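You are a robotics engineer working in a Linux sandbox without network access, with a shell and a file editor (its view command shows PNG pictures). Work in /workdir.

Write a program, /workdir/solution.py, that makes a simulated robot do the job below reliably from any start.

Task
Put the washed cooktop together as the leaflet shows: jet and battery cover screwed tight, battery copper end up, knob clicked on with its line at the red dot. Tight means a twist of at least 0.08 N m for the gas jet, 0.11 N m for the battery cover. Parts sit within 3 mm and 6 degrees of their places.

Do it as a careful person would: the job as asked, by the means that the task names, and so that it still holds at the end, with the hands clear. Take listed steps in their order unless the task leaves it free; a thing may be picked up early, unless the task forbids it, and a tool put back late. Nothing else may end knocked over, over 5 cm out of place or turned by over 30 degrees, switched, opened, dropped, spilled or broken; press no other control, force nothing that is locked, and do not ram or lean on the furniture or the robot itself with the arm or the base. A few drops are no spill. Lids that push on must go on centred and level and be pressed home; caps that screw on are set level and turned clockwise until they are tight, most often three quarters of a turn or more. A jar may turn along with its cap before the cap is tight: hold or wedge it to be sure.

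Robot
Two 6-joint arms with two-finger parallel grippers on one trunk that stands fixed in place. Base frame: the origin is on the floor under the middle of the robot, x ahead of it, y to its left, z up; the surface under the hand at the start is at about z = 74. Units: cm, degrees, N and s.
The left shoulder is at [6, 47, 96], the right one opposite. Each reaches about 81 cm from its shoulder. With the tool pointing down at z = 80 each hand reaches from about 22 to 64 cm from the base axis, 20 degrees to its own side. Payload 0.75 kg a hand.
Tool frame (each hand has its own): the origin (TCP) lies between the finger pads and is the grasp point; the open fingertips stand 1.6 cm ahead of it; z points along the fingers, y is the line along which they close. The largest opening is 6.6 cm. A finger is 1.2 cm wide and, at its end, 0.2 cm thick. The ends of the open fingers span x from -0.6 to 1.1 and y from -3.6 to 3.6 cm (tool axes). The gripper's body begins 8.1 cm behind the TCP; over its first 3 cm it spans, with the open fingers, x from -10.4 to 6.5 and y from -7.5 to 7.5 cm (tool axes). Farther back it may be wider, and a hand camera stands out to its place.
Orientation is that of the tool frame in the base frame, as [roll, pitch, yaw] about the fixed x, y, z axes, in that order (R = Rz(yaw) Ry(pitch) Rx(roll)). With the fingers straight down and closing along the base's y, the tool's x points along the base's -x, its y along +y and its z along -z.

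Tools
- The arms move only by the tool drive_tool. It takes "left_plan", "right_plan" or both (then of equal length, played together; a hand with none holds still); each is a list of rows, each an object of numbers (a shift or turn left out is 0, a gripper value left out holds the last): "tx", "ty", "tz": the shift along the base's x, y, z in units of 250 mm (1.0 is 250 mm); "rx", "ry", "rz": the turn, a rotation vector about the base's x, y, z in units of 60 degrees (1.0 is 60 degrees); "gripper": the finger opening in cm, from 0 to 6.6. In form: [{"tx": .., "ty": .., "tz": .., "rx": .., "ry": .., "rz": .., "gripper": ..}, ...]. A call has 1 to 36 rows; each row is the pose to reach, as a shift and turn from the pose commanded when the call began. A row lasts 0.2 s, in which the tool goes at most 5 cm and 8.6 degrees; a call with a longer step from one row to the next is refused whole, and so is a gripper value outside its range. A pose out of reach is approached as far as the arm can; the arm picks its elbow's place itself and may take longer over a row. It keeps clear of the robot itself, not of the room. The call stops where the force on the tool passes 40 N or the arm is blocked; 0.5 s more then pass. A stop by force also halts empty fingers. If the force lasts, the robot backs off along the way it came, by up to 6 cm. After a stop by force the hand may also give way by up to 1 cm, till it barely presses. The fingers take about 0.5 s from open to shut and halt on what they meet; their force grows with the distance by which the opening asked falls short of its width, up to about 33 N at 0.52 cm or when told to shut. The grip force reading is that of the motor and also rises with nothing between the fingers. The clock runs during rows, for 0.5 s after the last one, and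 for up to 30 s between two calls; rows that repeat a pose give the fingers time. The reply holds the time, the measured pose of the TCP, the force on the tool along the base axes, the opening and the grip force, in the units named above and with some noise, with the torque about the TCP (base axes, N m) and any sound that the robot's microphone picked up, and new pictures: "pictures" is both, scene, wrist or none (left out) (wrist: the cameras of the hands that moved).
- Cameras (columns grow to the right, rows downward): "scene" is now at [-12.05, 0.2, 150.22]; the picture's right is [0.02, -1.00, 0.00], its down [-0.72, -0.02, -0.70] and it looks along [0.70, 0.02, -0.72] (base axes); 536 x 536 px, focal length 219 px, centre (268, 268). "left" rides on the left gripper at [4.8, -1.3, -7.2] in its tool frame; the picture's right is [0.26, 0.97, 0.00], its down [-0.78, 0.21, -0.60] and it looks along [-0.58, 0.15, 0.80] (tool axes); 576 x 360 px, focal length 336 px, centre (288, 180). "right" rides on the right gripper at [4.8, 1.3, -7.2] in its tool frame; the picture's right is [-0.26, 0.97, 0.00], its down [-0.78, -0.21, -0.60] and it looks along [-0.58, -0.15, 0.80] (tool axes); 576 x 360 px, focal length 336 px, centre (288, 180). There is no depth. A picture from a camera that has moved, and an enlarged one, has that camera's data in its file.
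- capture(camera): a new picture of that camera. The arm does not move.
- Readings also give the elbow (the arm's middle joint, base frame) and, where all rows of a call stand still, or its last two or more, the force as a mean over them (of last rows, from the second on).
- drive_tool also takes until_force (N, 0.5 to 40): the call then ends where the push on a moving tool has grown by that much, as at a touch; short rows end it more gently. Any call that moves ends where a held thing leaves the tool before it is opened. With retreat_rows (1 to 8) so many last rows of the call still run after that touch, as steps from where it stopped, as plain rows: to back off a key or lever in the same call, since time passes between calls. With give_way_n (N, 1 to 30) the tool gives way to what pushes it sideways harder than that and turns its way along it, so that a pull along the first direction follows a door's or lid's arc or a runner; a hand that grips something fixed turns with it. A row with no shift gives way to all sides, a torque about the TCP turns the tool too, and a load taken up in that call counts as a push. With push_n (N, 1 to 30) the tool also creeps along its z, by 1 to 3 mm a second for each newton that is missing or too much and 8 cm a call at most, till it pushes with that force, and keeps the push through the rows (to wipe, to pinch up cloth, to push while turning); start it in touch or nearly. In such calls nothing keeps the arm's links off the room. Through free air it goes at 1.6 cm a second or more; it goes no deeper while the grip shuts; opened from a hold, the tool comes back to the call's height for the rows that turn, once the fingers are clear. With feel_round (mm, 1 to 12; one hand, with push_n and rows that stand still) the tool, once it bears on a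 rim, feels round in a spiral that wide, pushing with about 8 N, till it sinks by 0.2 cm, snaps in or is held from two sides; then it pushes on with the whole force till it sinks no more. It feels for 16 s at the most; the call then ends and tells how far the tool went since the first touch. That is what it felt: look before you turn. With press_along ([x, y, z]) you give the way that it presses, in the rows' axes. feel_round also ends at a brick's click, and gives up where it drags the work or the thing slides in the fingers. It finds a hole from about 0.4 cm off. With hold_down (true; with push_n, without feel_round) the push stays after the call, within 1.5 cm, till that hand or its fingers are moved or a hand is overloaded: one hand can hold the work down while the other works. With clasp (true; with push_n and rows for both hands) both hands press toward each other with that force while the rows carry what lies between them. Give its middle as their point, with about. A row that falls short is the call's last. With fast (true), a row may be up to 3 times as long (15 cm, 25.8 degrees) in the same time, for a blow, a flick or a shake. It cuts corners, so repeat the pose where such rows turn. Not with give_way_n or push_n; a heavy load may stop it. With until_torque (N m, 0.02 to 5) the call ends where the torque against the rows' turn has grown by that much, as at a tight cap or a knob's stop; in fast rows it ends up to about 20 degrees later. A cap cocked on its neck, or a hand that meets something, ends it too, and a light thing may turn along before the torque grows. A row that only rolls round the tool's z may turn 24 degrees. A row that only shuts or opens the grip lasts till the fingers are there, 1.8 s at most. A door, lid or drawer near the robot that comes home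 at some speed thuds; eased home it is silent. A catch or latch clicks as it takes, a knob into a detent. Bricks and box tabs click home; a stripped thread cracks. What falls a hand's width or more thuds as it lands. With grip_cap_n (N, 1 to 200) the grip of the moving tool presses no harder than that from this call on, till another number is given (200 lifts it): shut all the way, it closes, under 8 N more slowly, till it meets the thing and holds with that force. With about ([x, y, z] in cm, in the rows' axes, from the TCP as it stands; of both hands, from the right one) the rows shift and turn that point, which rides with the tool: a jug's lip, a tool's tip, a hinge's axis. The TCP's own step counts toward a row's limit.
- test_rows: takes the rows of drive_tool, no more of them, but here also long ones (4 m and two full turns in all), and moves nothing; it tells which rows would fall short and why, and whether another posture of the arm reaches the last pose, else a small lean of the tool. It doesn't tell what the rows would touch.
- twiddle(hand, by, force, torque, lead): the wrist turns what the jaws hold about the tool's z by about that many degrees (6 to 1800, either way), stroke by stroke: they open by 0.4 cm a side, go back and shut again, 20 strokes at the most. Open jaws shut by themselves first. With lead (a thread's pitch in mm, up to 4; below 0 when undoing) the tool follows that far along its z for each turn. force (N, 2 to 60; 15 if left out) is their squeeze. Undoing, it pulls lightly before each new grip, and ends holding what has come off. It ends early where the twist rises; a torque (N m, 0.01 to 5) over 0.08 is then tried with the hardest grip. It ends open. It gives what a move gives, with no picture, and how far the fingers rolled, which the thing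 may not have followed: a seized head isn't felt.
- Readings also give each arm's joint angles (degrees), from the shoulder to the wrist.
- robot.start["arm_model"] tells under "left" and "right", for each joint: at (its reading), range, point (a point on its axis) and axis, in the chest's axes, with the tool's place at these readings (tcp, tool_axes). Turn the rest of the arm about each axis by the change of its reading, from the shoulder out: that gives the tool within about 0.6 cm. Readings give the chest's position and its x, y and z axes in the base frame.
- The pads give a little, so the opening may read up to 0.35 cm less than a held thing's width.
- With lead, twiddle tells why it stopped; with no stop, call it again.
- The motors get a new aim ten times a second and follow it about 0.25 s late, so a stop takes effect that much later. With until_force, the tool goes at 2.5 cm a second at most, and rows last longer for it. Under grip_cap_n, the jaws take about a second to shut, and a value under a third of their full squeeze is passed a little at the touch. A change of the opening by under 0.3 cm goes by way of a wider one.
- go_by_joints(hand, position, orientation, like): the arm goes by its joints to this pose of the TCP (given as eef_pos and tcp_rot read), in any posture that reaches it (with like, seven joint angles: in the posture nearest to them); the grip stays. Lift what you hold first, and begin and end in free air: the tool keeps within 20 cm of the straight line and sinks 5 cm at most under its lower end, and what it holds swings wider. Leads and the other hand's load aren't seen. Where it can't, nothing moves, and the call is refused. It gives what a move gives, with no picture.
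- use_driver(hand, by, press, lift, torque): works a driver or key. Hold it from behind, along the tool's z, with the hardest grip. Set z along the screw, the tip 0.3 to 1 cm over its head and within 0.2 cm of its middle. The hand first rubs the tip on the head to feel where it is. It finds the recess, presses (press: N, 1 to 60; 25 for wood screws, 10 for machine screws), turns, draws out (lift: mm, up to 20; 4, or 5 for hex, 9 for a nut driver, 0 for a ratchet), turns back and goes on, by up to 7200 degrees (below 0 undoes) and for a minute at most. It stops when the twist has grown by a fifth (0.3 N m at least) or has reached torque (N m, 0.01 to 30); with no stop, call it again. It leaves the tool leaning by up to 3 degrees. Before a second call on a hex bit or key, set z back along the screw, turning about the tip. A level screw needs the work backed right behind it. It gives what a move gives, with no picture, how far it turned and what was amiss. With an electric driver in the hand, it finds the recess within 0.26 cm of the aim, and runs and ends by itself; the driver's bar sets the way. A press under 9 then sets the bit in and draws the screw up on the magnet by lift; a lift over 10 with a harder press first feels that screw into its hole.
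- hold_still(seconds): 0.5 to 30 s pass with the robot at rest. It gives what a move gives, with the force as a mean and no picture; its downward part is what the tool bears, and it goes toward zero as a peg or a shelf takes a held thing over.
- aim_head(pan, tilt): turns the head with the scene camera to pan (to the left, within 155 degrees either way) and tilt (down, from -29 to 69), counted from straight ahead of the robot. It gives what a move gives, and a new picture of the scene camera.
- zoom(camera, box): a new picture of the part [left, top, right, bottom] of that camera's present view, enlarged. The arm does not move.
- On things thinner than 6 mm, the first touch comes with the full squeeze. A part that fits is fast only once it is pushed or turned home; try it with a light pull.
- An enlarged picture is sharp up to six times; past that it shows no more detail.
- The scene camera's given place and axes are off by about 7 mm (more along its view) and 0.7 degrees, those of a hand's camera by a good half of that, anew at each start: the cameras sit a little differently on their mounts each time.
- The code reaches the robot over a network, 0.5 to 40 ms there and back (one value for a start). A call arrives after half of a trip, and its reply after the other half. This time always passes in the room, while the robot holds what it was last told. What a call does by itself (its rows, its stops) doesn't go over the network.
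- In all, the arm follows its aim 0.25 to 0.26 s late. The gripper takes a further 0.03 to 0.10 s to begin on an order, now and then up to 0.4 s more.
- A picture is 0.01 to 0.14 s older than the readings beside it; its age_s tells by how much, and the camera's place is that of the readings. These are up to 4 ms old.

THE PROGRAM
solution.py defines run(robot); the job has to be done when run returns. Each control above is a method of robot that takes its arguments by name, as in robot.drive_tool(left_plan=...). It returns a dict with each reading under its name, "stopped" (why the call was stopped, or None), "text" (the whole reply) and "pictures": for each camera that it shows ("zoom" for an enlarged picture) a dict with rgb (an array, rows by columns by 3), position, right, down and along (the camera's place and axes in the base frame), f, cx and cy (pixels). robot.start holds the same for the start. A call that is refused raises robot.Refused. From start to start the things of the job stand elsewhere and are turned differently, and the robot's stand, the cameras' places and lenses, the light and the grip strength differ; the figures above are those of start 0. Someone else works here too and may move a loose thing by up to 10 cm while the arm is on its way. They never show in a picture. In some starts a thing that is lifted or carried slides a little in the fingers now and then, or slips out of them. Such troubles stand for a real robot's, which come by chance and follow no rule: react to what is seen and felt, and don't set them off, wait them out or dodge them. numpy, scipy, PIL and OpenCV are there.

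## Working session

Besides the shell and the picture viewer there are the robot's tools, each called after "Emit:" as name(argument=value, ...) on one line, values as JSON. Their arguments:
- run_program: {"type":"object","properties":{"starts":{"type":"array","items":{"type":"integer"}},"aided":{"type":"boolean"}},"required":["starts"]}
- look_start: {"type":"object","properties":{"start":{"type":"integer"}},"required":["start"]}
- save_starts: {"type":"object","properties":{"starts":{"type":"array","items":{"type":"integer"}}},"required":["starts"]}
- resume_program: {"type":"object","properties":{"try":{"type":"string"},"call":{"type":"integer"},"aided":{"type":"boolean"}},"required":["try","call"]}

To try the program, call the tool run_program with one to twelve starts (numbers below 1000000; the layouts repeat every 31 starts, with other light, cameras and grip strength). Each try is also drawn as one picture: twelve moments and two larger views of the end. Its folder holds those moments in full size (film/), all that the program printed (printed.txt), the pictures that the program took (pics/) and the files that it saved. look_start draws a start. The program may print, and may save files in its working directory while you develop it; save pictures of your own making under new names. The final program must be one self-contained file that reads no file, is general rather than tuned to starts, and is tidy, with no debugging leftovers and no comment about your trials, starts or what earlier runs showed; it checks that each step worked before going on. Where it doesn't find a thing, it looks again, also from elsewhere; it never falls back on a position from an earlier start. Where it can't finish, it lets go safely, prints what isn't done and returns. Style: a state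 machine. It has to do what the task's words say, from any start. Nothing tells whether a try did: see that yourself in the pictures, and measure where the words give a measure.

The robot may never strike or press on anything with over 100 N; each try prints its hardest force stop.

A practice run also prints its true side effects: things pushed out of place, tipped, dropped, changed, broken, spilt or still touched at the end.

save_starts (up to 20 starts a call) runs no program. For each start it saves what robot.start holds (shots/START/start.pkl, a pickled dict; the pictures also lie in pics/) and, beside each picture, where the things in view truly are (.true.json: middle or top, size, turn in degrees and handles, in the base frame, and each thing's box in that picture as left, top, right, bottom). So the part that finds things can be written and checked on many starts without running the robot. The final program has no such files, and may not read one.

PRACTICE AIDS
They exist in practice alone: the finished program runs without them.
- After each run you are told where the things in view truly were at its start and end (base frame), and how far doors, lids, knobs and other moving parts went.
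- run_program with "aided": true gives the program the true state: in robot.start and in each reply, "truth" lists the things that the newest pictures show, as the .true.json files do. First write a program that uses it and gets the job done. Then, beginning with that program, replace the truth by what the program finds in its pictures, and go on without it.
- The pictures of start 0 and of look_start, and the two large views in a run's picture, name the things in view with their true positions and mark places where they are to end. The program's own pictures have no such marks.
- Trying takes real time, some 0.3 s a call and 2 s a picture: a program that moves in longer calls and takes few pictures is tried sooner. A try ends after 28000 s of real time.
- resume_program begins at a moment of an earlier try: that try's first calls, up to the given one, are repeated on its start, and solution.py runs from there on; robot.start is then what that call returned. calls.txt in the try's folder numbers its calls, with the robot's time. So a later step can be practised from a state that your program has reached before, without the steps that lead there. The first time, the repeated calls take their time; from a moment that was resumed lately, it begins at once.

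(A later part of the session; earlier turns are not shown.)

```bash
cd /workdir; cat src/e_arm.py src/g_scene.py
```

```text
# ---------------------------------------------------------------- arms

JOINT_LOW = np.array([-170, -98, 28, -168, 6, -168])
JOINT_HIGH = np.array([170, 70.1, 165, 168, 121, 168])
JOINT_PLAY = np.array([0.08, 0.80, 0.22, 0.16, 0.16, 0.16])   # a joint trails its command by this
JOINT_SAG = np.array([0, -1.0, -0.4, 0, 0, 0])                # and rests this far beyond it
JOINT_SWEEP = np.array([1.0, 1.0, 0.7, 0.3, 0.35, 0.15])      # cm that the hand moves for a degree
WIDEST = 6.6


class Trouble(Exception):
    """A step did not go as it should."""


class Chain:
    """The kinematics of an arm, as its motors reckon them."""

    def __init__(self, model, chest):
        points = np.array(model["point"])
        self.shoulder = points[1] + chest
        self.upper, self.fore = norm(points[3] - points[1]), norm(points[5] - points[3])
        self.hand = norm(np.array(model["tcp"]) - points[5])
        self.crook = np.degrees(np.arccos(np.clip(self.fore / self.upper, 0, 1)))

    def links(self, q):
        """The poses of the upper arm, the forearm and the tool, each with z along it."""
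        upper = pose(at=self.shoulder) @ turn(2, q[0]) @ turn(1, q[1] + self.crook)
        fore = upper @ shift(z=self.upper) @ turn(1, q[2] - self.crook)
        tool = fore @ shift(z=self.fore) @ turn(2, q[3]) @ turn(1, q[4]) @ turn(2, q[5])
        return upper, fore, tool @ shift(z=self.hand)

    def tool(self, q):
        return self.links(q)[2]

    def joints(self, T):
        wrist = T[:3, 3] - self.hand * T[:3, 2] - self.shoulder
        a, b = self.upper, self.fore
        bend = np.arccos(np.clip((wrist @ wrist - a * a - b * b) / (2 * a * b), -1, 1))
        drop = np.arctan2(norm(wrist[:2]), wrist[2]) - np.arctan2(b * np.sin(bend), a + b * np.cos(bend))
        swing, drop, bend = heading(wrist), np.degrees(drop), np.degrees(bend)
        M = (turn(2, swing) @ turn(1, drop + bend)).T @ T
        rest = np.arctan2(M[1, 2], M[0, 2]), np.arccos(min(M[2, 2], 1)), np.arctan2(M[2, 1], -M[2, 0])
        return np.r_[swing, drop - self.crook, bend + self.crook, np.degrees(rest)]


def allowed(q):
    return bool(((q >= JOINT_LOW) & (q <= JOINT_HIGH)).all())


def taken_up(lag, ways):
    """The lags of joints that turn in some directions: at least their play."""
    return np.where((ways * JOINT_PLAY - lag) * ways > 0, ways * JOINT_PLAY, lag)


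def unloaded(lag):
    return np.clip(lag, -1.25 * JOINT_PLAY, 1.25 * JOINT_PLAY)


class Arm:
    """One arm with its hand and camera. Its poses are true ones, by way of its calibration."""

    def __init__(self, rig, side):
        self.rig, self.side = rig, side
        self.outward = 1 if side == "left" else -1
        self.chain = Chain(rig.reply["arm_model"][side], np.array(rig.reply["chest position"]))
        self.palm = palm_shape(-self.outward)
        picture = rig.reply["pictures"][side]
        self.given_mount = inverse(self.read_pose()) @ given_place(picture)
        self.lens = {key: picture[key] for key in ("f", "cx", "cy")}
        self.aim = self.q       # the posture that the arm would settle in if it had no play
        self.steel = None
        self.shunned = []       # tool poses in which the present step has had trouble
        self.set_errors(np.zeros(18))
        self.parked = self.joints_for(shift(30, 46 * self.outward, 104) @ leaning(0, 10))

    def set_errors(self, errors):
        """Takes on errors of the joints' zeros, of the camera's mount and of the arm's footing."""
        at = pose(at=self.chain.shoulder)
        self.zeros, self.mount = errors[:6], self.given_mount @ from_twist(errors[6:12])
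        self.footing = at @ from_twist(errors[12:]) @ inverse(at)

    def reading(self, name):
        return self.rig.reply[f"{self.side}_{name}"]

    def read_pose(self):
        turned = Rotation.from_euler("xyz", self.reading("tcp_rot"), degrees=True)
        return pose(turned.as_matrix(), self.reading("eef_pos"))

    @property
    def q(self):
        return self.chain.joints(self.read_pose())

    @property
    def opening(self):
        return float(np.clip(self.reading("grip_width"), 0, WIDEST))

    @property
    def tool(self):
        return self.tool_at(self.q)

    @property
    def is_parked(self):
        return np.abs(self.q - self.parked).max() < 4

    def tool_at(self, q):
        return self.footing @ self.chain.tool(q + self.zeros)

    def joints_for(self, T):
        return self.chain.joints(inverse(self.footing) @ T) - self.zeros

    def reaches(self, T):
        return allowed(self.joints_for(T))

    def fingers(self, T=None, opening=None):
        T = self.tool if T is None else T
        opening = round(self.opening if opening is None else opening, 2)
        return [Thing(finger_shape(opening), T), Thing(knuckle_shape(opening), T)]

    def body(self, q=None):
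        """The arm and its hand as things, but for the fingers."""
        upper, fore, tool = self.chain.links((self.q if q is None else q) + self.zeros)
        return [Thing(shape, self.footing @ T)
                for shape, T in ((self.palm, tool), (LINK, fore), (LINK, upper))]

    def whole(self):
        return self.fingers() + self.body()

    def send(self, shifts, **options):
        """Plays rows, each a shift and turn from the present command, and maybe an opening."""
        scale = dict(tx=25, ty=25, tz=25, rx=60, ry=60, rz=60, gripper=1)
        rows = [{key: float(value / scale[key]) for key, value in zip(scale, row)} for row in shifts]
        return self.rig.call("drive_tool", **{f"{self.side}_plan": rows}, **options)

    def follow(self, path, opening=None, pushing=False, **options):
        """Leads the joints along at most 28 postures, taking up their play on the way.

        With `pushing`, the command stays as far ahead of the arm as it has got by now.
        """
        last, stretch, rows = self.q, np.zeros(6), [np.zeros(6)]
        command = self.chain.tool(self.aim + JOINT_SAG)
        lag = self.aim - last if pushing else unloaded(self.aim - last)
        for q in path:
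            move = np.where(np.abs(q - last) > 0.06, q - last, 0)
            lag = taken_up(lag, np.sign(move))
            last, stretch = last + move, move + stretch * (move * stretch >= 0)
            row = difference(self.chain.tool(q + lag + JOINT_SAG), command)
            count = int(max(norm((row - rows[-1]).reshape(2, 3)) / (4.9, 8.4))) + 1
            rows += list(np.linspace(rows[-1], row, count + 1)[1:])
        rows = [row if opening is None else np.r_[row, opening] for row in rows[1:]]
        reply = self.send(rows + rows[-1:], **options)
        short, way = path[-1] - self.q, np.sign(stretch)
        lag = taken_up(short + lag, way * ((stretch - short) * way > 0.1))
        self.aim = self.q + (-JOINT_SAG if reply["stopped"] else lag if pushing else unloaded(lag))
        return reply["stopped"]

    def move(self, path, opening=None, pushing=False):
        stopped = self.follow(path, opening, pushing)
        if stopped:
            raise Trouble(f"the {self.side} arm was stopped: {stopped}")

    def travel(self, postures, opening=None):
        """Goes through some postures in free air, gathering and losing speed gently."""
        postures = np.array([self.q, *postures])
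        fine = np.concatenate([np.linspace(a, b, 16, endpoint=False)
                               for a, b in zip(postures, postures[1:])] + [postures[-1:]])
        tools = [self.chain.tool(q) for q in fine]
        moves = [difference(a, b) for a, b in zip(tools, tools[1:])]
        costs = [max(norm(move[:3]) / 2.8, norm(move[3:]) / 5.5, np.abs(dq).max() / 8.0, 1e-6)
                 for move, dq in zip(moves, np.diff(fine, axis=0))]
        total = np.r_[0, np.cumsum(costs)]
        count = int(total[-1]) + 3
        speeds = np.minimum(np.minimum(np.arange(1, count + 1), np.arange(count, 0, -1)), 2.5)
        marks = np.cumsum(speeds) / speeds.sum() * total[-1]
        path = np.array([np.interp(marks, total, joint) for joint in fine.T]).T
        for piece in np.array_split(path, -(-count // 28)):
            self.move(piece, opening)

    def slide(self, goal, step=0.7):
        """Takes the tool straight to a pose nearby."""
        start = self.tool
        move = difference(goal, start)
        count = min(int(max(norm(move[:3]) / step, norm(move[3:]) / 3)) + 1, 28)
        self.move([self.joints_for(displaced(start, move * (k + 1) / count)) for k in range(count)])

    def steering(self, tip, shoulder=True):
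        """The matrix from a small move of a frame that rides on the tool to the joints' moves.

        The wrist does as much as it can, since it has less play than shoulder and elbow.
        """
        q, here = self.q, self.tool @ tip
        weights = np.diag(1 / np.array([0.03, 0.03, 0.06, 1, 1, 1]))
        slopes = [100 * difference(self.tool_at(q + dq) @ tip, here) for dq in np.eye(6) / 100]
        sparing = np.diag([0, 3 if shoulder else 1000, 2, 0, 0, 0])
        return np.linalg.pinv(np.r_[weights @ np.transpose(slopes), sparing])[:, :6] @ weights

    def nudge(self, wanted, tip, pushing=False):
        """Makes a small shift and turn of a frame that rides on the tool."""
        dq = self.steering(tip) @ wanted
        if dq[1] * (self.aim - self.q)[1] < 0 and abs(dq[1]) < 0.17:
            dq = self.steering(tip, shoulder=False) @ wanted
        self.move([self.q + dq], pushing=pushing)

    def circle(self, tip, radius):
        """Takes a frame that rides on the tool round a small level circle, keeping the push."""
        steering = self.steering(tip, shoulder=False)[:, :2]
        ring = [turn(2, angle)[:2, 0] * radius for angle in range(0, 390, 30)] + [np.zeros(2)]
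        self.move([self.q + steering @ point for point in ring], pushing=True)

    def settle(self, goal, tip=np.eye(4), within=0.08):
        """Corrects the arm's sag and play till a frame that rides on the tool is at its goal."""
        if norm(difference(goal, self.tool @ tip) / (0.8, 0.8, 0.8, 4, 4, 4)) > 1:
            self.slide(goal @ inverse(tip))
        asked, start = np.zeros(3), self.tool @ tip
        for attempt in range(8):
            error = difference(goal, self.tool @ tip)
            held_up = norm(asked - difference(self.tool @ tip, start)[:3]) > 1.3
            if held_up or norm(error / (1, 1, 2, 25, 25, 25)) < within * (1 + 0.1 * attempt):
                break
            self.nudge(0.8 * error, tip)
            asked += 0.8 * error[:3]

    def advance(self, goal, tip=np.eye(4), away=UP, mouth=0.0, slack=np.inf):
        """Takes a frame that rides on the tool along a line to its goal, or till it bears on something.

        It stops to centre just before the distance `mouth`, and feels for the way in if it is held
        up by more than `slack`. Returns how far from the goal it stays.
        """
        short, pauses, radii = 0.0, 0, [0.15, 0.25, 0.35]
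        while True:
            error = difference(goal, self.tool @ tip)
            left, step = -error[:3] @ away, 0.0
            error[:3] += left * away
            if left < 0.06 or short > 0.55 and (left < slack or not radii):
                return left
            if short > 0.55:
                self.circle(tip, radii.pop(0))
            else:
                if 0 < left - mouth < 0.45 and norm(error[:3]) > 0.07 and pauses < 4 * bool(mouth):
                    pauses += 1
                else:
                    step = 0.2 if short > 0.15 else min(left + 0.03, 0.5 if left - mouth > 1.5 else 0.3)
                self.nudge(0.7 * error - np.r_[step * away, 0, 0, 0], tip, pushing=True)
            gained = left - difference(self.tool @ tip, goal)[:3] @ away
            short = 0.0 if gained > 0.15 else max(short + step - gained, 0)

    def swing(self, point, angle, **options):
        """Turns the tool about the upright through a point; tells why it was stopped, if it was."""
        axis, start = pose(at=point), self.tool
        return self.follow([self.joints_for(axis @ turn(2, part) @ inverse(axis) @ start)
                            for part in np.linspace(0, angle, int(abs(angle) / 5) + 2)[1:]], **options)

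    def grip(self, opening):
        for _ in range(3):
            stopped = self.send([[0, 0, 0, 0, 0, 0, opening]] * 2)["stopped"]
            if stopped:
                self.aim = self.q - JOINT_SAG
            elif self.opening > opening - 0.3:
                return
        raise Trouble(f"the {self.side} hand's fingers are held up")

    def look(self, target=None, radius=None):
        """A picture of the hand's camera, enlarged round a target if there is one."""
        return self.rig.look(self.side, self.lens, lambda: self.tool @ self.mount, self.steel,
                             target, radius)


class Rig:
    """The robot, and the newest readings that it gave."""

    def __init__(self, robot):
        self.robot, self.reply, self.sounds = robot, dict(robot.start), []
        self.left, self.right = Arm(self, "left"), Arm(self, "right")
        self.arms = (self.left, self.right)

    def other(self, arm):
        return self.left if arm is self.right else self.right

    def call(self, control, **arguments):
        try:
            reply = getattr(self.robot, control)(**arguments)
        except self.robot.Refused as refusal:
            raise Trouble(f"the robot refused: {refusal}")
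        self.reply.update(reply)
        self.sounds += re.findall(r"\w+", " ".join(re.findall(r"heard: (.*)", reply["text"])))
        return reply

    def look(self, camera, lens, place, steel, target=None, radius=None):
        """A view by a camera, enlarged round a target if a radius is given."""
        box = None
        if radius:
            p = apply(inverse(place()), target)
            middle = np.array([lens["cx"], lens["cy"]])
            share = max(lens["f"] * radius * norm(p) / p[2] ** 2 / middle[1], 1 / 6)
            if p[2] > 0 and share < 0.9:
                half = middle * share
                at = np.clip(middle + lens["f"] * p[:2] / p[2], half, 2 * middle - half)
                box = [round(float(edge), 2) for edge in np.r_[at - half, at + half]]
        if box:
            picture = self.call("zoom", camera=camera, box=box)["pictures"]["zoom"]
        else:
            picture = self.call("capture", camera=camera)["pictures"][camera]
        return View(picture, place(), steel, self.left.whole() + self.right.whole())


# ---------------------------------------------------------------- what stands on the table

ON_A_LEVEL = np.array([2, 2, 0.01, 0.01, 0.01, 10])    # how far a thing that stands flat may be off
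LYING_LOOSE = np.array([1, 1, 0.15, 5, 5, 15])         # and one that may lean on something
JUST_SEEN = np.array([0.12, 0.12, 0.05, 1, 1, 1.5])     # and one that was measured a moment ago
CLEAR, LIKELY, FAINT = 0.56, 0.42, 0.33     # scores that tell a part: sought, expected, just seen


def resting(shape, rest, place):
    """The shape in one of its rests, with its middle over a place, at every heading that matters."""
    alike = shape.round and abs(rest[2, 2]) > 0.99
    middle = apply(rest, shape.centre)
    rest = shift(-middle[0], -middle[1]) @ rest
    return [Thing(shape, pose(at=place) @ turn(2, angle) @ rest)
            for angle in ([0] if alike else range(0, 360, 30 if shape is CAP else 15))]


def find_on_level(view, shape, place, reach, yaws, others=()):
    """Looks for a large thing that stands somewhere round a place, by its edges alone."""
    step = 3 * view.pixel_size(place[:3, 3])
    shifts = corners(steps(reach[0], step), steps(reach[1], step), [0])
    best = (0, place)
    for yaw in yaws:
        T = place @ turn(2, yaw)
        scores = edge_scores(view, Thing(shape, T), others, shifts, 100)
        if scores.max() > best[0]:
            best = (scores.max(), pose(at=shifts[scores.argmax()]) @ T)
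    return refine(Thing(shape, best[1]), [view], others, ON_A_LEVEL, reaches=(8, 6, 4, 3, 2))


class Scene:
    """The things on the table, as far as they are known."""

    def __init__(self, cooktop):
        self.cooktop = Thing(COOKTOP, cooktop)
        self.trays = []
        self.furniture = [Thing(TABLE, shift(z=TABLE_TOP)), Thing(TRUNK, np.eye(4))]
        self.loose, self.fitted = [], []
        self.mistaken = []      # sightings that a closer look did not bear out

    @property
    def things(self):
        foot = Thing(COOKTOP_FOOT, self.cooktop.pose)
        return [self.cooktop, foot, *self.trays, *self.furniture, *self.loose, *self.fitted]

    def without(self, part):
        return [thing for thing in self.things if thing is not part]

    def place_of(self, step):
        return self.cooktop.pose @ step.place

    def rise_for(self, part):
        """How far a part has to go straight up to be free of what is round it."""
        return 4.0 if part.shape in (SUPPORT, BATTERY) else 2.5

    def floor(self, point):
        """The height of the level that a thing at this point stands on."""
        x, y, _ = apply(inverse(self.cooktop.pose), point)
        if -18.5 < x < 11.5 and abs(y) < 12.5:
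            return self.cooktop.pose[2, 3]
        for tray in self.trays:
            x, y, _ = apply(inverse(tray.pose), point)
            if abs(x) < 16 and abs(y) < 15.5:
                return TABLE_TOP + TRAY_FLOOR
        return TABLE_TOP

    def free_spots(self, shape, side):
        """Level places on one side of the cooktop with room for a part, the roomiest first."""
        grid = apply(self.cooktop.pose, corners(np.arange(-16, 9, 2), side * np.arange(20, 54, 2), [0]))
        grid[:, 2] = [self.floor(point) for point in grid]
        ring = np.c_[np.cos(np.arange(12) * np.pi / 6), np.sin(np.arange(12) * np.pi / 6), np.zeros(12)]
        things = [thing for thing in self.things if thing.shape is not TABLE]
        for margin in (5, 3, 1):
            around = np.concatenate([ring * radius for radius in np.arange(0.5, shape.radius + margin)])
            free = [spot for spot in grid if gaps_to(things, spot + around + 0.8 * UP, 1).min() > 0.6]
            yield from sorted(free, key=lambda spot: norm(spot[:2] - (42, 30 * side)))[:1]

    def spots(self, view, shape, others):
        """Places under those patches of the shape's colour that no known thing accounts for."""
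        colours = set(shape.colours) & set(COLOURS[:4]) or {"white"}
        patch = sum(view.colour_maps[COLOURS.index(colour)] for colour in colours)
        alike = [thing for thing in others if thing.shape not in (TRAY, RACK_TRAY, TABLE, WALL)]
        if shape is CUP or "brass" in colours:
            alike = [thing for thing in alike if thing.shape is not COOKTOP]
        grid = np.stack(np.meshgrid(*map(np.arange, view.size)), -1)
        x, y, _ = np.moveaxis(apply(inverse(self.cooktop.pose), view.on_level(grid, TABLE_TOP)), -1, 0)
        patch = patch * ~view.covered(alike) * ((x > -23.5) & (x < 40) & (np.abs(y) < 62))
        size = shape.radius / view.pixel_size(view.on_level(view.size / 2, TABLE_TOP))
        density = cv2.GaussianBlur(patch.astype(np.float32), (0, 0), min(size / 2, 30))
        places = []
        while len(places) < 8 and density.max() > 0.06:
            pixel = cv2.minMaxLoc(density)[3]
            cv2.circle(density, pixel, int(1.2 * size) + 2, 0, -1)
            for level in (self.cooktop.pose[2, 3], TABLE_TOP + TRAY_FLOOR):
                point = view.on_level(pixel, level + shape.centre[2])
                if abs(self.floor(point) - level) < 1:
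                    places.append(np.r_[point[:2], self.floor(point)])
        return places

    def search(self, view, shape, rests):
        """The best match for a part of this shape in a view, and its likeness."""
        others, best = self.things, (None, 0.0)
        reach = (0.8 * shape.radius + 0.3,) * 2 + (0,)
        for place in self.spots(view, shape, others):
            near = [thing for thing in others
                    if thing.shape.radius > 10 or norm(thing.centre - place) < 25]
            guesses = [guess for rest in rests for guess in resting(shape, rest, place)]
            thing, score = snap([view], guesses, near, reach, ON_A_LEVEL)
            if score > best[1] and self.has_room_for(thing):
                best = (thing, score)
        return best

    def has_room_for(self, part, overlap=0.6):
        taken = self.loose + self.fitted + [thing for thing in self.mistaken if thing.shape is part.shape]
        gaps = gaps_to(taken, part.probes, 1)
        clear = gaps.min() > -0.3 and np.mean(gaps < 0.15) < 0.25
        return clear and gaps_to(self.things, part.probes, 1).min() > -overlap

    def look_closer(self, views, part):
        """A part as close views show it, and how well; if need be, in another rest than was thought."""
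        shape, others = part.shape, self.without(part)
        floor = np.r_[part.centre[:2], self.floor(part.centre)]
        best = confirm(views, part, others, (1, 1, 0), LYING_LOOSE)
        for rest in shape.rests:
            if best[1] < CLEAR - 0.05 or shape in (CAP, KNOB) and tilt(rest) < 40:
                rough, _ = snap(views, resting(shape, rest, floor), others, (1, 1, 0), LYING_LOOSE)
                match = confirm(views, rough, others, (0.6, 0.6, 0), LYING_LOOSE)
                best = max(best, match, key=lambda match: match[1])
        return best

    def find_cooktop(self, view, others=()):
        """Follows the cooktop, with what is fitted to it, if it has been moved."""
        old = self.cooktop.pose
        fit = find_on_level(view, COOKTOP, old, (11, 11), steps(9, 3), [*self.fitted, *others])
        if fit.agreement > 0.6 and norm(difference(fit.pose, old) / (1, 1, 1, 4, 4, 4)) > 0.15:
            self.cooktop = self.cooktop.at(fit.pose)
            self.fitted = [part.at(fit.pose @ inverse(old) @ part.pose) for part in self.fitted]

    def find_furniture(self, wide, left, right):
        """Finds the trays, the leaflet and the wall in the head's views."""
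        on_table = shift(z=-PLATE_HEIGHT) @ self.cooktop.pose
        self.trays, self.furniture = [], self.furniture[:2]
        for view, shape, y in ((left, TRAY, 31), (right, RACK_TRAY, -31)):
            fit = find_on_level(view, shape, on_table @ shift(-4, y), (12, 10), steps(15, 2.5), self.things)
            self.trays += [Thing(shape, fit.pose)] if fit.agreement > 0.4 else []
        fit = find_on_level(wide, LEAFLET, on_table @ shift(24), (14, 14), steps(24, 2), self.things)
        self.furniture += [Thing(LEAFLET, fit.pose)] if fit.agreement > 0.6 else []
        fit = find_on_level(wide, TABLE_EDGE, on_table @ shift(15, -66), (0, 12), steps(9, 1), self.things)
        self.furniture += [Thing(WALL, fit.pose @ shift(y=3))] if fit.agreement > 0.4 else []

    @property
    def racked(self):
        """The pan supports as they would stand in their rack."""
        racks = [tray.pose for tray in self.trays if tray.shape is RACK_TRAY]
        return [Thing(SUPPORT, rack @ slot) for rack, slot in product(racks, RACK_SLOTS)]

    def find_expected(self, views, guesses):
        """Adds those of some guessed parts that the views bear out."""
        for guess in guesses:
            others = self.things + [other for other in guesses if norm(other.centre - guess.centre) > 2]
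            if self.has_room_for(guess, 1.0):
                part, score = max((snap([view], [guess], others, (0.4, 0.4, 0), (.3, .3, .01, 1, 1, 2), step=0.3)
                                   for view in views), key=lambda match: match[1])
                self.loose += [part] if score > CLEAR - 0.1 else []

    def find_parts(self, views, wanted, upset=False, least=CLEAR):
        """Adds what the views show of the wanted shapes, the clearest first; `upset` allows any rest."""

        def search(shape):
            rests = [rest for rest in shape.rests if upset or tilt(rest) < 40]
            return max((self.search(view, shape, rests) for view in views),
                       key=lambda match: match[1], default=(None, 0))

        wanted = list(wanted)
        for shapes in ([GUARD], set(wanted) - {GUARD}):
            matches = {shape: search(shape) for shape in shapes if shape in wanted}
            while matches:
                shape = max(matches, key=lambda shape: matches[shape][1])
                part, score = matches.pop(shape)
                if score < least:
                    break
                if self.has_room_for(part):
                    self.loose.append(part)
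                    wanted.remove(shape)
                if shape in wanted:
                    matches[shape] = search(shape)
```

```bash
cd /workdir; cat src/h_plan.py; cat exp/trace.py exp/full.py; cat dev/tr.sh dev/ed.py
```

```text
# ---------------------------------------------------------------- room to move

class Space:
    """The things that an arm has to keep clear of."""

    def __init__(self, things):
        self.things = things
        self.centres = np.array([thing.centre for thing in things])
        self.radii = np.array([thing.shape.radius for thing in things])

    def gap(self, body, far):
        """How far a body is from the nearest thing, up to `far`."""
        apart = norm(self.centres - body.centre) - self.radii - body.shape.radius
        near = [thing for thing, gap in zip(self.things, apart) if gap < far]
        if not near:
            return far
        points = np.concatenate([thing.probes for thing in near])
        return min(gaps_to(near, body.probes, far).min(), gaps_to([body], points, far).min())

    def room(self, arm, q, opening, most=3.0):
        """The least gap round an arm, as a multiple of what each of its pieces needs."""
        bodies = arm.fingers(arm.tool_at(q), opening) + arm.body(q)
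        for body, need in zip(bodies, (0.12, 0.4, 0.6, 0.8)):
            most = min(most, self.gap(body, most * need) / need)
            if most < 1:
                break
        return most

    def passage(self, arm, postures, opening, load):
        """The least gap along a way, as a share of what is wanted so far from its ends."""
        fine = [postures[0]]
        for a, b in zip(postures, postures[1:]):
            fine += list(np.linspace(a, b, int(norm((b - a) * JOINT_SWEEP) / 2.5) + 2)[1:])
        gone = np.cumsum(norm(np.diff(fine, axis=0) * JOINT_SWEEP))
        least = 1.0
        for q, wanted in zip(fine[1:], np.minimum(0.3 * np.minimum(gone, gone[-1] - gone), 2.5)):
            if wanted > 0.3 and least > 0:
                T = arm.tool_at(q)
                bodies = arm.fingers(T, opening) + arm.body(q)[:2]
                bodies += [load.at(T @ load.pose)] if load else []
                least = min(least, *[self.gap(body, wanted) / wanted for body in bodies])
        return least

    def route(self, arm, goal, opening, load=None):
        """Postures that lead an arm to a goal, over or round the things."""
        start, best = arm.q, (0.35, None)
        lifts = [np.array([0, -up, bend, 0, 0, 0]) for up, bend in
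                 ((0, 0), (6, 2), (12, 5), (20, 10), (8, -3), (30, 25))]
        ways = [[start + a, goal + b] for a, b in product(lifts, lifts)]
        ways.sort(key=lambda way: norm(way[0] - start) + norm(way[1] - goal))
        ways += [[start + a, arm.parked, goal + b] for a, b in product(lifts[:4], lifts[:4])]
        for way in ways:
            way = [np.clip(q, JOINT_LOW, JOINT_HIGH) for q in way] + [goal]
            share = self.passage(arm, [start] + way, opening, load)
            if share > best[0]:
                best = (share, way)
            if share > 0.95:
                break
        if best[1] is None:
            raise Trouble(f"no free way for the {arm.side} arm")
        return best[1]


# ---------------------------------------------------------------- ways to hold a part

PAD_MIDDLE = 0.25       # along the tool's x
BACK_OFF = 3.5          # how far from a part the open hand starts to close in
ACROSS = turn(2, 90)


@dataclass(eq=False)
class Pinch:
    """A place where a part can be gripped."""
    frame: np.ndarray       # on the part; the fingers close along its y
    width: float
    ahead: float            # how far ahead of the TCP that place is to lie
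    cost: float = 0.0
    skew: int = 0           # how far askew the part may stand; the closing fingers turn it straight


PINCHES = {
    JET: [Pinch(shift(z=1.25), 1.72, 0.95)],
    GUARD: [Pinch(shift(y=6.93, z=1.1) @ turn(0, -14), 0.2, 1.0)],
    CUP: [Pinch(shift(z=2.75), 5.8, 0.6)],
    RING: [Pinch(shift(z=1.05), 5.8, 1.1)],
    CROWN: [Pinch(shift(z=2.6), 3.4, 1.15), Pinch(shift(z=1.8), 3.4, 0.8, 1)],
    CAP: [Pinch(shift(z=1.2), 3.8, 1.05)],
    SUPPORT: [Pinch(shift(0, 0, 5.0), 1.0, 0.4), Pinch(shift(0.2, 0, 7.3), 1.0, 0.3, 0.1),
              Pinch(shift(2.2, 0, 7.6), 1.0, 0.5, 0.5), Pinch(shift(4.2, 0, 7.9), 1.0, 0.8, 1.5),
              Pinch(shift(z=4.2) @ ACROSS, 1.56, 0.9, 0.3), Pinch(shift(z=3.1) @ ACROSS, 1.56, 0.8, 0.2),
              Pinch(shift(z=1.5), 1.0, 0.6, 0.5)],
    BATTERY: [Pinch(shift(z=4.4), 1.4, 0.9), Pinch(shift(z=2.8), 1.4, 1.2, 1),
              Pinch(shift(z=0.8), 1.4, 1.2, 1)],
    KNOB: [Pinch(shift(z=2.3), 1.15, 0.95, skew=15), Pinch(shift(z=2.35), 1.15, 1.1, 0.7, skew=60),
           *[Pinch(shift(x, 0, 2.35), 1.15, 1.1, 1.2, skew=30) for x in (-1, 1)],
           Pinch(shift(z=2.1) @ ACROSS, 3.9, 0.6, 0.8), Pinch(shift(z=0.4), 4.2, 1.1, 1.5)],
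    COVER: [Pinch(shift(z=1.7), 2.96, 0.7)],
}


@dataclass(eq=False)
class Hold:
    shape: Shape
    pinch: Pinch
    tool: np.ndarray        # in the part's frame

    @property
    def opening(self):
        return min(self.pinch.width + 1.1 + self.pinch.skew / 24, WIDEST)

    def spins(self, picking=False):
        """The turns about the part's own axis that leave this the same hold."""
        if self.shape.round:
            return range(0, 360, 10)
        return steps(self.pinch.skew * picking, 15)


@lru_cache(maxsize=None)
def holds_on(shape):
    """The holds in which the hand touches a part at the pinch alone."""
    part, holds = Space([Thing(shape, np.eye(4))]), []
    flips = [0] if shape.round and shape is not GUARD else [0, 180]
    for pinch, lean, flip in product(PINCHES[shape], range(-180, 180, 6), flips):
        tool = pinch.frame @ leaning(0, lean) @ turn(2, flip) @ shift(-PAD_MIDDLE, 0, -pinch.ahead)
        bodies = finger_shape(pinch.width + 0.5), knuckle_shape(pinch.width), palm_shape(0)
        if all(part.gap(Thing(body, tool), 1) > need for body, need in zip(bodies, (0.1, 0.3, 0.5))):
            holds.append(Hold(shape, pinch, tool))
    return holds


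@dataclass
class Berth:
    """How an arm meets a part that stands somewhere."""
    arm: Arm
    hold: Hold
    spin: float
    tool: np.ndarray
    cost: float
    away: np.ndarray = None     # the way by which the open hand comes and goes
    stroke: float = 0.0         # how far the arm can turn the part clockwise from here

    @property
    def gripping(self):
        width = self.hold.pinch.width
        return max(width - 0.55, 0.12) < self.arm.opening < width + 0.4


def strain(arm, T):
    """How awkward a tool pose is for an arm; infinite where it is out of reach."""
    if T[2, 2] > 0.3:
        return np.inf
    q = arm.joints_for(T)
    spare = np.minimum(q - JOINT_LOW, JOINT_HIGH - q)
    if spare.min() < 0.4:
        return np.inf
    twisted = (q[3] / 150) ** 2 + (q[5] / 250) ** 2
    stretched = 0.8 * ramp(q[2], 90, 35) ** 2
    cramped = (ramp(spare, 22, 0) ** 2 + ramp(spare, 2.5, 0)).sum()
    tried = sum(0.7 * ramp(norm(T[:3, :3] - other[:3, :3]).sum(), 1.2, 0)
                for other in arm.shunned if norm(T[:3, 3] - other[:3, 3]) < 8)
    return cramped + stretched + twisted + tried + 0.6 * (1 + T[2, 2])


def berths(arm, hold, place, rise, picking=False):
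    """The berths in reach for a hold on a part that also rises from its place, the easiest first."""
    found = []
    for spin in hold.spins(picking):
        T = place @ turn(2, spin) @ hold.tool
        cost = strain(arm, T)
        if cost < np.inf:
            cost = max(cost, strain(arm, shift(z=rise) @ T))
            cost += abs(spin) / 30 * (not hold.shape.round) + hold.pinch.cost / 2
            found.append(Berth(arm, hold, spin, T, cost))
    return sorted([berth for berth in found if berth.cost < np.inf], key=lambda berth: berth.cost)


def cleared(berth, space, rise):
    """The berth with its way out and the cost of its tightness, or None if it lacks room."""
    arm, opening, T = berth.arm, berth.hold.opening, berth.tool
    there = space.room(arm, arm.joints_for(T), opening)
    if there < 1:
        return None
    there = min(there, space.room(arm, arm.joints_for(shift(z=rise) @ T), opening))
    room, best = 0.7, None
    for away in (-T[:3, 2], unit(UP - T[:3, 2]), UP):
        way = [arm.joints_for(pose(at=away * out) @ T) for out in (1.0, 2.2, BACK_OFF)]
        if allowed(way[-1]) and there > room + 0.3:
            along = min(there, *[space.room(arm, q, opening) for q in way])
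            if along > room + 0.3:
                room, best = along, away
    return None if best is None else replace(berth, cost=berth.cost + 0.5 * (3 - room), away=best)


def best_berth(candidates, space, rise):
    best = None
    for berth in candidates:
        if best and berth.cost >= best.cost:
            break
        berth = cleared(berth, space, rise)
        if berth and (not best or berth.cost < best.cost):
            best = berth
    return best


def screwing_berth(candidates, space, rise):
    """The berth from which a part is best turned clockwise, in long strokes."""
    free, strokes = {}, []
    for berth in candidates:
        q = berth.arm.joints_for(berth.tool)
        if berth.cost < 2.8 and space.room(berth.arm, q, berth.hold.opening, 1.5) >= 1.5:
            free[berth.spin] = (berth, q)
    for spin, (berth, last) in free.items():
        cost = berth.cost
        for stroke in range(10, 130, 10):
            further, q = free.get((spin - stroke) % 360, (None, last))
            if further is None or np.abs(q - last).max() > 40:
                break
            cost, last = max(cost, further.cost), q
            strokes.append(replace(berth, cost=cost + 80 / stroke, stroke=stroke))
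    strokes = sorted([berth for berth in strokes if berth.stroke >= 30], key=lambda berth: berth.cost)
    return best_berth(strokes[:12], space, rise)


# ---------------------------------------------------------------- plans

MEETING_POINT = np.array([40.0, 0.0, 100.0])
HAND_OVER, PUT_DOWN = 1.5, 3.0      # what a change of hold costs


@dataclass
class Meeting:
    """Two hands on one part in the air."""
    giving: Berth
    taking: Berth
    cost: float


def hand_bodies(berth, T, outs):
    opening = berth.hold.opening
    shapes = finger_shape(opening), knuckle_shape(opening), berth.arm.palm
    return [Thing(shape, T @ shift(z=-out)) for out in outs for shape in shapes]


def meeting(giver, taker, spin, space):
    """Where the arms of two berths can have their holds on one part, or None."""
    a, b = giver.hold.tool, turn(2, spin) @ taker.hold.tool
    giving = Space(hand_bodies(giver, a, [0]))
    needs = (0.35, 1.0, 1.5) * 2
    if any(giving.gap(body, 1.5) < need for body, need in zip(hand_bodies(taker, b, (0, 1.5)), needs)):
        return None
    facing = Rotation.align_vectors([[0, taker.arm.outward, 0]], [a[:3, 2] - b[:3, 2]])[0].as_matrix()
    middle = pose(at=-(a[:3, 3] + b[:3, 3]) / 2)
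    places = [pose(at=MEETING_POINT) @ turn(1, angle) @ pose(facing) @ middle for angle in range(0, 360, 15)]
    costs = [strain(giver.arm, place @ a) + strain(taker.arm, place @ b) for place in places]
    if min(costs) == np.inf:
        return None
    place = places[np.argmin(costs)]
    pair = [replace(berth, tool=place @ T, away=-(place @ T)[:3, 2]) for berth, T in ((giver, a), (taker, b))]
    postures = [berth.arm.joints_for(berth.tool) for berth in pair]
    for berth, q, other in zip(pair, postures, (1, 0)):
        around = Space(space.things + pair[other].arm.body(postures[other])[1:])
        if around.room(berth.arm, q, berth.hold.opening) < 2.9:
            return None
    return Meeting(*pair, min(costs) / 2)


def varied(found):
    """The cheapest berths, thinned so that no two have nearly the same hold."""
    kept = []
    for berth in sorted(filter(None, found), key=lambda berth: berth.cost):
        if not any(other.arm is berth.arm and other.hold.pinch is berth.hold.pinch
                   and norm(difference(other.hold.tool, berth.hold.tool)[3:]) < 15 for other in kept):
            kept.append(berth)
    return kept[:40]


class Planner:
    """Finds the holds that take a part from where it is to the place of a step."""

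    def __init__(self, rig, scene, step):
        self.rig, self.scene, self.step = rig, scene, step
        self.space = Space([thing for thing in scene.things
                            if thing not in scene.loose or thing.shape is not step.shape])
        self.picking = lru_cache(maxsize=None)(self.picking)

    def placing(self, arm, hold):
        step = self.step
        rise = step.hover - step.let_go
        candidates = berths(arm, hold, self.scene.place_of(step) @ shift(z=step.let_go), rise)
        return (screwing_berth if step.fastening == "screw" else best_berth)(candidates, self.space, rise)

    def picking(self, arm, hold, part):
        rise, space = self.scene.rise_for(part), Space([part, *self.scene.without(part)])
        return best_berth(berths(arm, hold, part.pose, rise, picking=True), space, rise)

    @cached_property
    def endings(self):
        """All the ways to set the part in its place, the cheapest first."""
        found = [self.placing(arm, hold) for arm in self.rig.arms for hold in holds_on(self.step.shape)]
        return sorted(filter(None, found), key=lambda berth: berth.cost)

    def direct(self, part):
        """The cost and the berth of the best pick whose hold serves at the part's place too."""
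        best = (np.inf, None)
        for ending in self.endings:
            pick = ending.cost < best[0] and self.picking(ending.arm, ending.hold, part)
            if pick and ending.cost + pick.cost < best[0]:
                best = (ending.cost + pick.cost, pick)
        return best

    def passing(self, givers):
        """The best meeting in which the other arm takes the part in a hold that has an ending."""
        pairs, best = [], None
        for giver, taker in product(givers, varied(self.endings)):
            for spin in taker.hold.spins()[::3] if giver.arm is not taker.arm else []:
                a, b = giver.hold.tool, turn(2, spin) @ taker.hold.tool
                alike, close = a[:3, 2] @ b[:3, 2], ramp(norm(a[:3, 3] - b[:3, 3]), 4, 0)
                if alike < 0.6 - 0.6 * close:
                    pairs.append((giver.cost + taker.cost + alike / 2 + close, giver, taker, spin))
        for cost, giver, taker, spin in sorted(pairs, key=lambda pair: pair[0])[:600]:
            if best and cost + HAND_OVER > best.cost - 0.4:
                break
            met = meeting(giver, taker, spin, self.space)
            if met and (not best or cost + HAND_OVER + met.cost < best.cost):
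                best = replace(met, cost=cost + HAND_OVER + met.cost)
        return best

    def putting_down(self, arm, hold, useful=True, taken=None):
        """A free place for a held part, and the berth there; if `useful`, one with a direct pick."""
        shape, best, space = hold.shape, (np.inf, None, None), Space(self.scene.without(taken))
        for spot, rest in product(self.scene.free_spots(shape, arm.outward), shape.rests):
            for part in resting(shape, rest, spot)[::2]:
                berth = best_berth(berths(arm, hold, part.pose, 2.5), space, 2.5)
                if berth and berth.cost < best[0]:
                    cost = berth.cost + (self.direct(part)[0] if useful else 0)
                    best = (cost, part, berth) if cost < best[0] else best
            if best[1]:
                break
        return best

    def fetching(self, part):
        """The cost and the berth of the best pick, with a change of hold on the way if need be."""
        best = self.direct(part)
        if self.endings and best[0] > self.endings[0].cost + HAND_OVER + 1.5:
            picks = varied(self.picking(arm, hold, part)
                           for arm in self.rig.arms for hold in holds_on(part.shape))
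            met = self.passing(picks)
            if met and met.cost < best[0]:
                best = (met.cost, self.picking(met.giving.arm, met.giving.hold, part))
            for pick in picks[:6]:
                if best[0] > pick.cost + PUT_DOWN + 2:
                    cost = pick.cost + PUT_DOWN + self.putting_down(pick.arm, pick.hold, taken=part)[0]
                    best = (cost, pick) if cost < best[0] else best
        return best


import time as _time, pickle as _pickle, traceback as _tb, os as _os
np.set_printoptions(precision=2,suppress=True,linewidth=220)
_J={}; _F=open('trace.txt','w') if __name__!='__dev__' else None
_NM={id(v):k.lower() for k,v in list(globals().items()) if isinstance(v,Shape)}
def LOG(*a):
    j=_J.get('j'); print('%6.1f'%(j.rig.reply['time'] if j else 0),*[round(float(x),2) if isinstance(x,float) else x for x in a],file=_F,flush=True)
def _draw(view,things,others=()):
    im=(255*(np.clip(view.rgb,0,255)/255.)**.7).astype(np.uint8)
    for i,t in enumerate(things):
        P,_=outline(view,t,[o for o in list(things)+list(others) if o is not t],120)
        for p in view.project(P): im[max(int(p[1])-1,0):int(p[1])+1,int(p[0])]=((0,255,0),(255,0,255),(0,255,255))[min(i,2)]
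    return im
def SAVE(tag,views,things,others=()):
    _J['n']=_J.get('n',0)+1; name='o%03d_%s.jpg'%(_J['n'],tag)
    ims=[_draw(v,things,others) for v in views]; ims=[cv2.resize(i,(i.shape[1]*360//i.shape[0],360)) for i in ims]
    if ims: cv2.imwrite(name,np.hstack(ims)[...,::-1],[cv2.IMWRITE_JPEG_QUALITY,88])
    return name
_snap=snap; _confirm=confirm
def confirm(views,g,others,*a,**k):
    _J['in']=1; r=_confirm(views,g,others,*a,**k); _J['in']=0; _seen(views,[g],others,r); return r
def snap(views,guesses,others,*a,**k):
    r=_snap(views,guesses,others,*a,**k)
    if not _J.get('in') and _J['state']!='choose': _seen(views,guesses,others,r)
    return r
def _seen(views,guesses,others,r):
    j=_J['j']
    if _J.get('state') not in('survey',):
        t=r[0]; nm=SAVE(_J['state']+'_'+_NM[id(t.shape)],views,[t,j.scene.cooktop],others); g=guesses[0]
        LOG('  snap',nm,'score',r[1],'moved',difference(uprighted(g.pose,t.pose) if t.shape.round else t.pose,g.pose),'at',t.centre,'tilt',tilt(t.pose))
        if _J.get('dump'): _pickle.dump(dict(views=[dict(rgb=v.rgb.astype(np.uint8),f=v.f,cx=v.middle[0],cy=v.middle[1],place=v.place,steel=v.steel,hands=v.hands) for v in views],guesses=[g.pose for g in guesses],shape=_NM[id(t.shape)],found=t.pose,W=j.scene.cooktop.pose,things=[(_NM[id(o.shape)],o.pose) for o in others if id(o.shape) in _NM],hands=[(a.side,a.tool,a.opening,a.q) for a in j.rig.arms]),open(nm[:-4]+'.pkl','wb'))
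_register=register
_look=Rig.look
def _looked(self,*a):
    v=_look(self,*a); v.hands=[(a.side,a.tool,a.opening,[t.pose for t in a.body()]) for a in self.arms]; return v
Rig.look=_looked
_sw=Arm.swing
def _swing(s,point,angle,**k):
    T=s.tool; r=_sw(s,point,angle,**k)
    if angle<0: LOG('  swing',difference(s.tool,T)[5],'off',apply(s.tool@inverse(T),point)-point,'tq',np.array(s.reading('ft_torque')),'F',np.array(s.reading('force')),*_J.get('truth',lambda:[])())
    return r
Arm.swing=_swing
_fc=Scene.find_cooktop
def _find_cooktop(s,view,*a):
    old=s.cooktop.pose; _fc(s,view,*a)
    if s.cooktop.pose is not old: LOG('  COOKTOP moved',difference(s.cooktop.pose,old),SAVE('cooktop',[view],[s.cooktop],s.fitted))
Scene.find_cooktop=_find_cooktop
def register(view,*a):
    p=view.place; r=_register(view,*a); D=view.place@inverse(p); LOG('  reg',r,apply(D,a[2])-a[2]); return r
def _wrap(cls,name,after):
    f=getattr(cls,name)
    def g(self,*a,**k):
        t=self.rig.reply['time']; r=f(self,*a,**k); after(self,r,self.rig.reply['time']-t,*a,**k); return r
    setattr(cls,name,g)
def _settled(s,r,dt,goal,tip=np.eye(4),within=.08):
    if within<.12: LOG('  settle',s.side,difference(s.tool@tip,goal),'dt',dt)
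_wrap(Arm,'settle',_settled)
_wrap(Arm,'advance',lambda s,r,dt,*a,**k:LOG('  advance left',r,'dt',dt))
_wrap(Arm,'grip',lambda s,r,dt,o,*a,**k:LOG('  grip',s.side,o,'->',s.reading('grip_width'),s.reading('finger_force'),s.rig.reply.get('sound') or ''))
def _nudged(s,r,dt,w,tip,pushing=False):
    if pushing: j=_J['j']; LOG('   push',w,'h',(s.tool@tip)[2,3]-j.scene.place_of(j.step)[2,3],'F',np.array(s.reading('force')).round().astype(int),'lag',(s.aim-s.q)[1:3])
_wrap(Arm,'nudge',_nudged); _wrap(Arm,'circle',lambda s,r,dt,tip,rad:LOG('   circle',rad,'h',(s.tool@tip)[2,3]-_J['j'].scene.place_of(_J['j'].step)[2,3]))
def _called(self,control,**k):
    r=_call(self,control,**k)
    if r.get('stopped'): LOG('  STOP',r['stopped'])
    for l in r['text'].split('\n'):
        if 'sound' in l.lower() or 'heard' in l.lower(): LOG('  SOUND',l)
    return r
_call=Rig.call; Rig.call=_called
_fp=Scene.find_parts
def _find_parts(self,views,wanted,*a):
    t=_time.process_time(); n=len(self.loose); _fp(self,views,wanted,*a)
    if wanted: LOG('  sought',[_NM[id(s)] for s in wanted],a,'got',[_NM[id(p.shape)] for p in self.loose[n:]],'cpu',_time.process_time()-t)
Scene.find_parts=_find_parts
_se=Scene.search
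def _search(self,view,shape,*a):
    r=_se(self,view,shape,*a)
    if r[1]>.3: LOG('     search',_NM[id(shape)],r[1],r[0].centre)
    return r
Scene.search=_search
_mis=misplacement
def misplacement(part,place):
    r=_mis(part,place); LOG('  misplacement',np.array(r)); return r
def _state(name):
    f=getattr(Job,name)
    def g(self):
        _J['j']=self; _J['state']=name; t=_time.process_time()
        b=self.berth; LOG(name.upper(),self.todo[0].name if self.todo else '',*(['q2=%d %s str%d pinch%d lean%d az%d cost%.1f'%(b.arm.joints_for(b.tool)[2],b.arm.side,b.stroke,PINCHES[b.hold.shape].index(b.hold.pinch),180-tilt(b.tool),heading(b.tool[:,2]),b.cost)] if b and name in('pick','align','start_thread') else []))
        try: r=f(self)
        except Trouble as e: LOG('TROUBLE',e); raise
        if name=='survey': LOG('  found',[(_NM[id(p.shape)],p.centre.round(1).tolist(),int(tilt(p.pose))) for p in self.scene.loose],'missing',[_NM[id(s)] for s in self.missing()],'furn',[(_NM[id(p.shape)],p.pose[:2,3].round(1).tolist()) for p in self.scene.trays+self.scene.furniture[2:]])
        if name=='calibrate': LOG('  W',to_twist(self.scene.cooktop.pose))
        if _time.process_time()-t>8: LOG('  cpu',_time.process_time()-t)
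        return r
    setattr(Job,name,g)
def trace_states():
    for s in State: _state(s.name.lower())
_J['dump']=1
trace_states()
#!/bin/bash
# tr.sh run start pattern before after
grep -v "  reg \|     search" /workdir/runs/$1_start$2/trace.txt | grep -B${4:-8} -A${5:-0} "$3" | cut -c1-${W:-170}
def sub(p,*pairs):
    p='/workdir/'+p; s=open(p).read()
    for a,b in pairs:
        assert a in s,(p,a)
        s=s.replace(a,b)
    open(p,'w').write(s)
```

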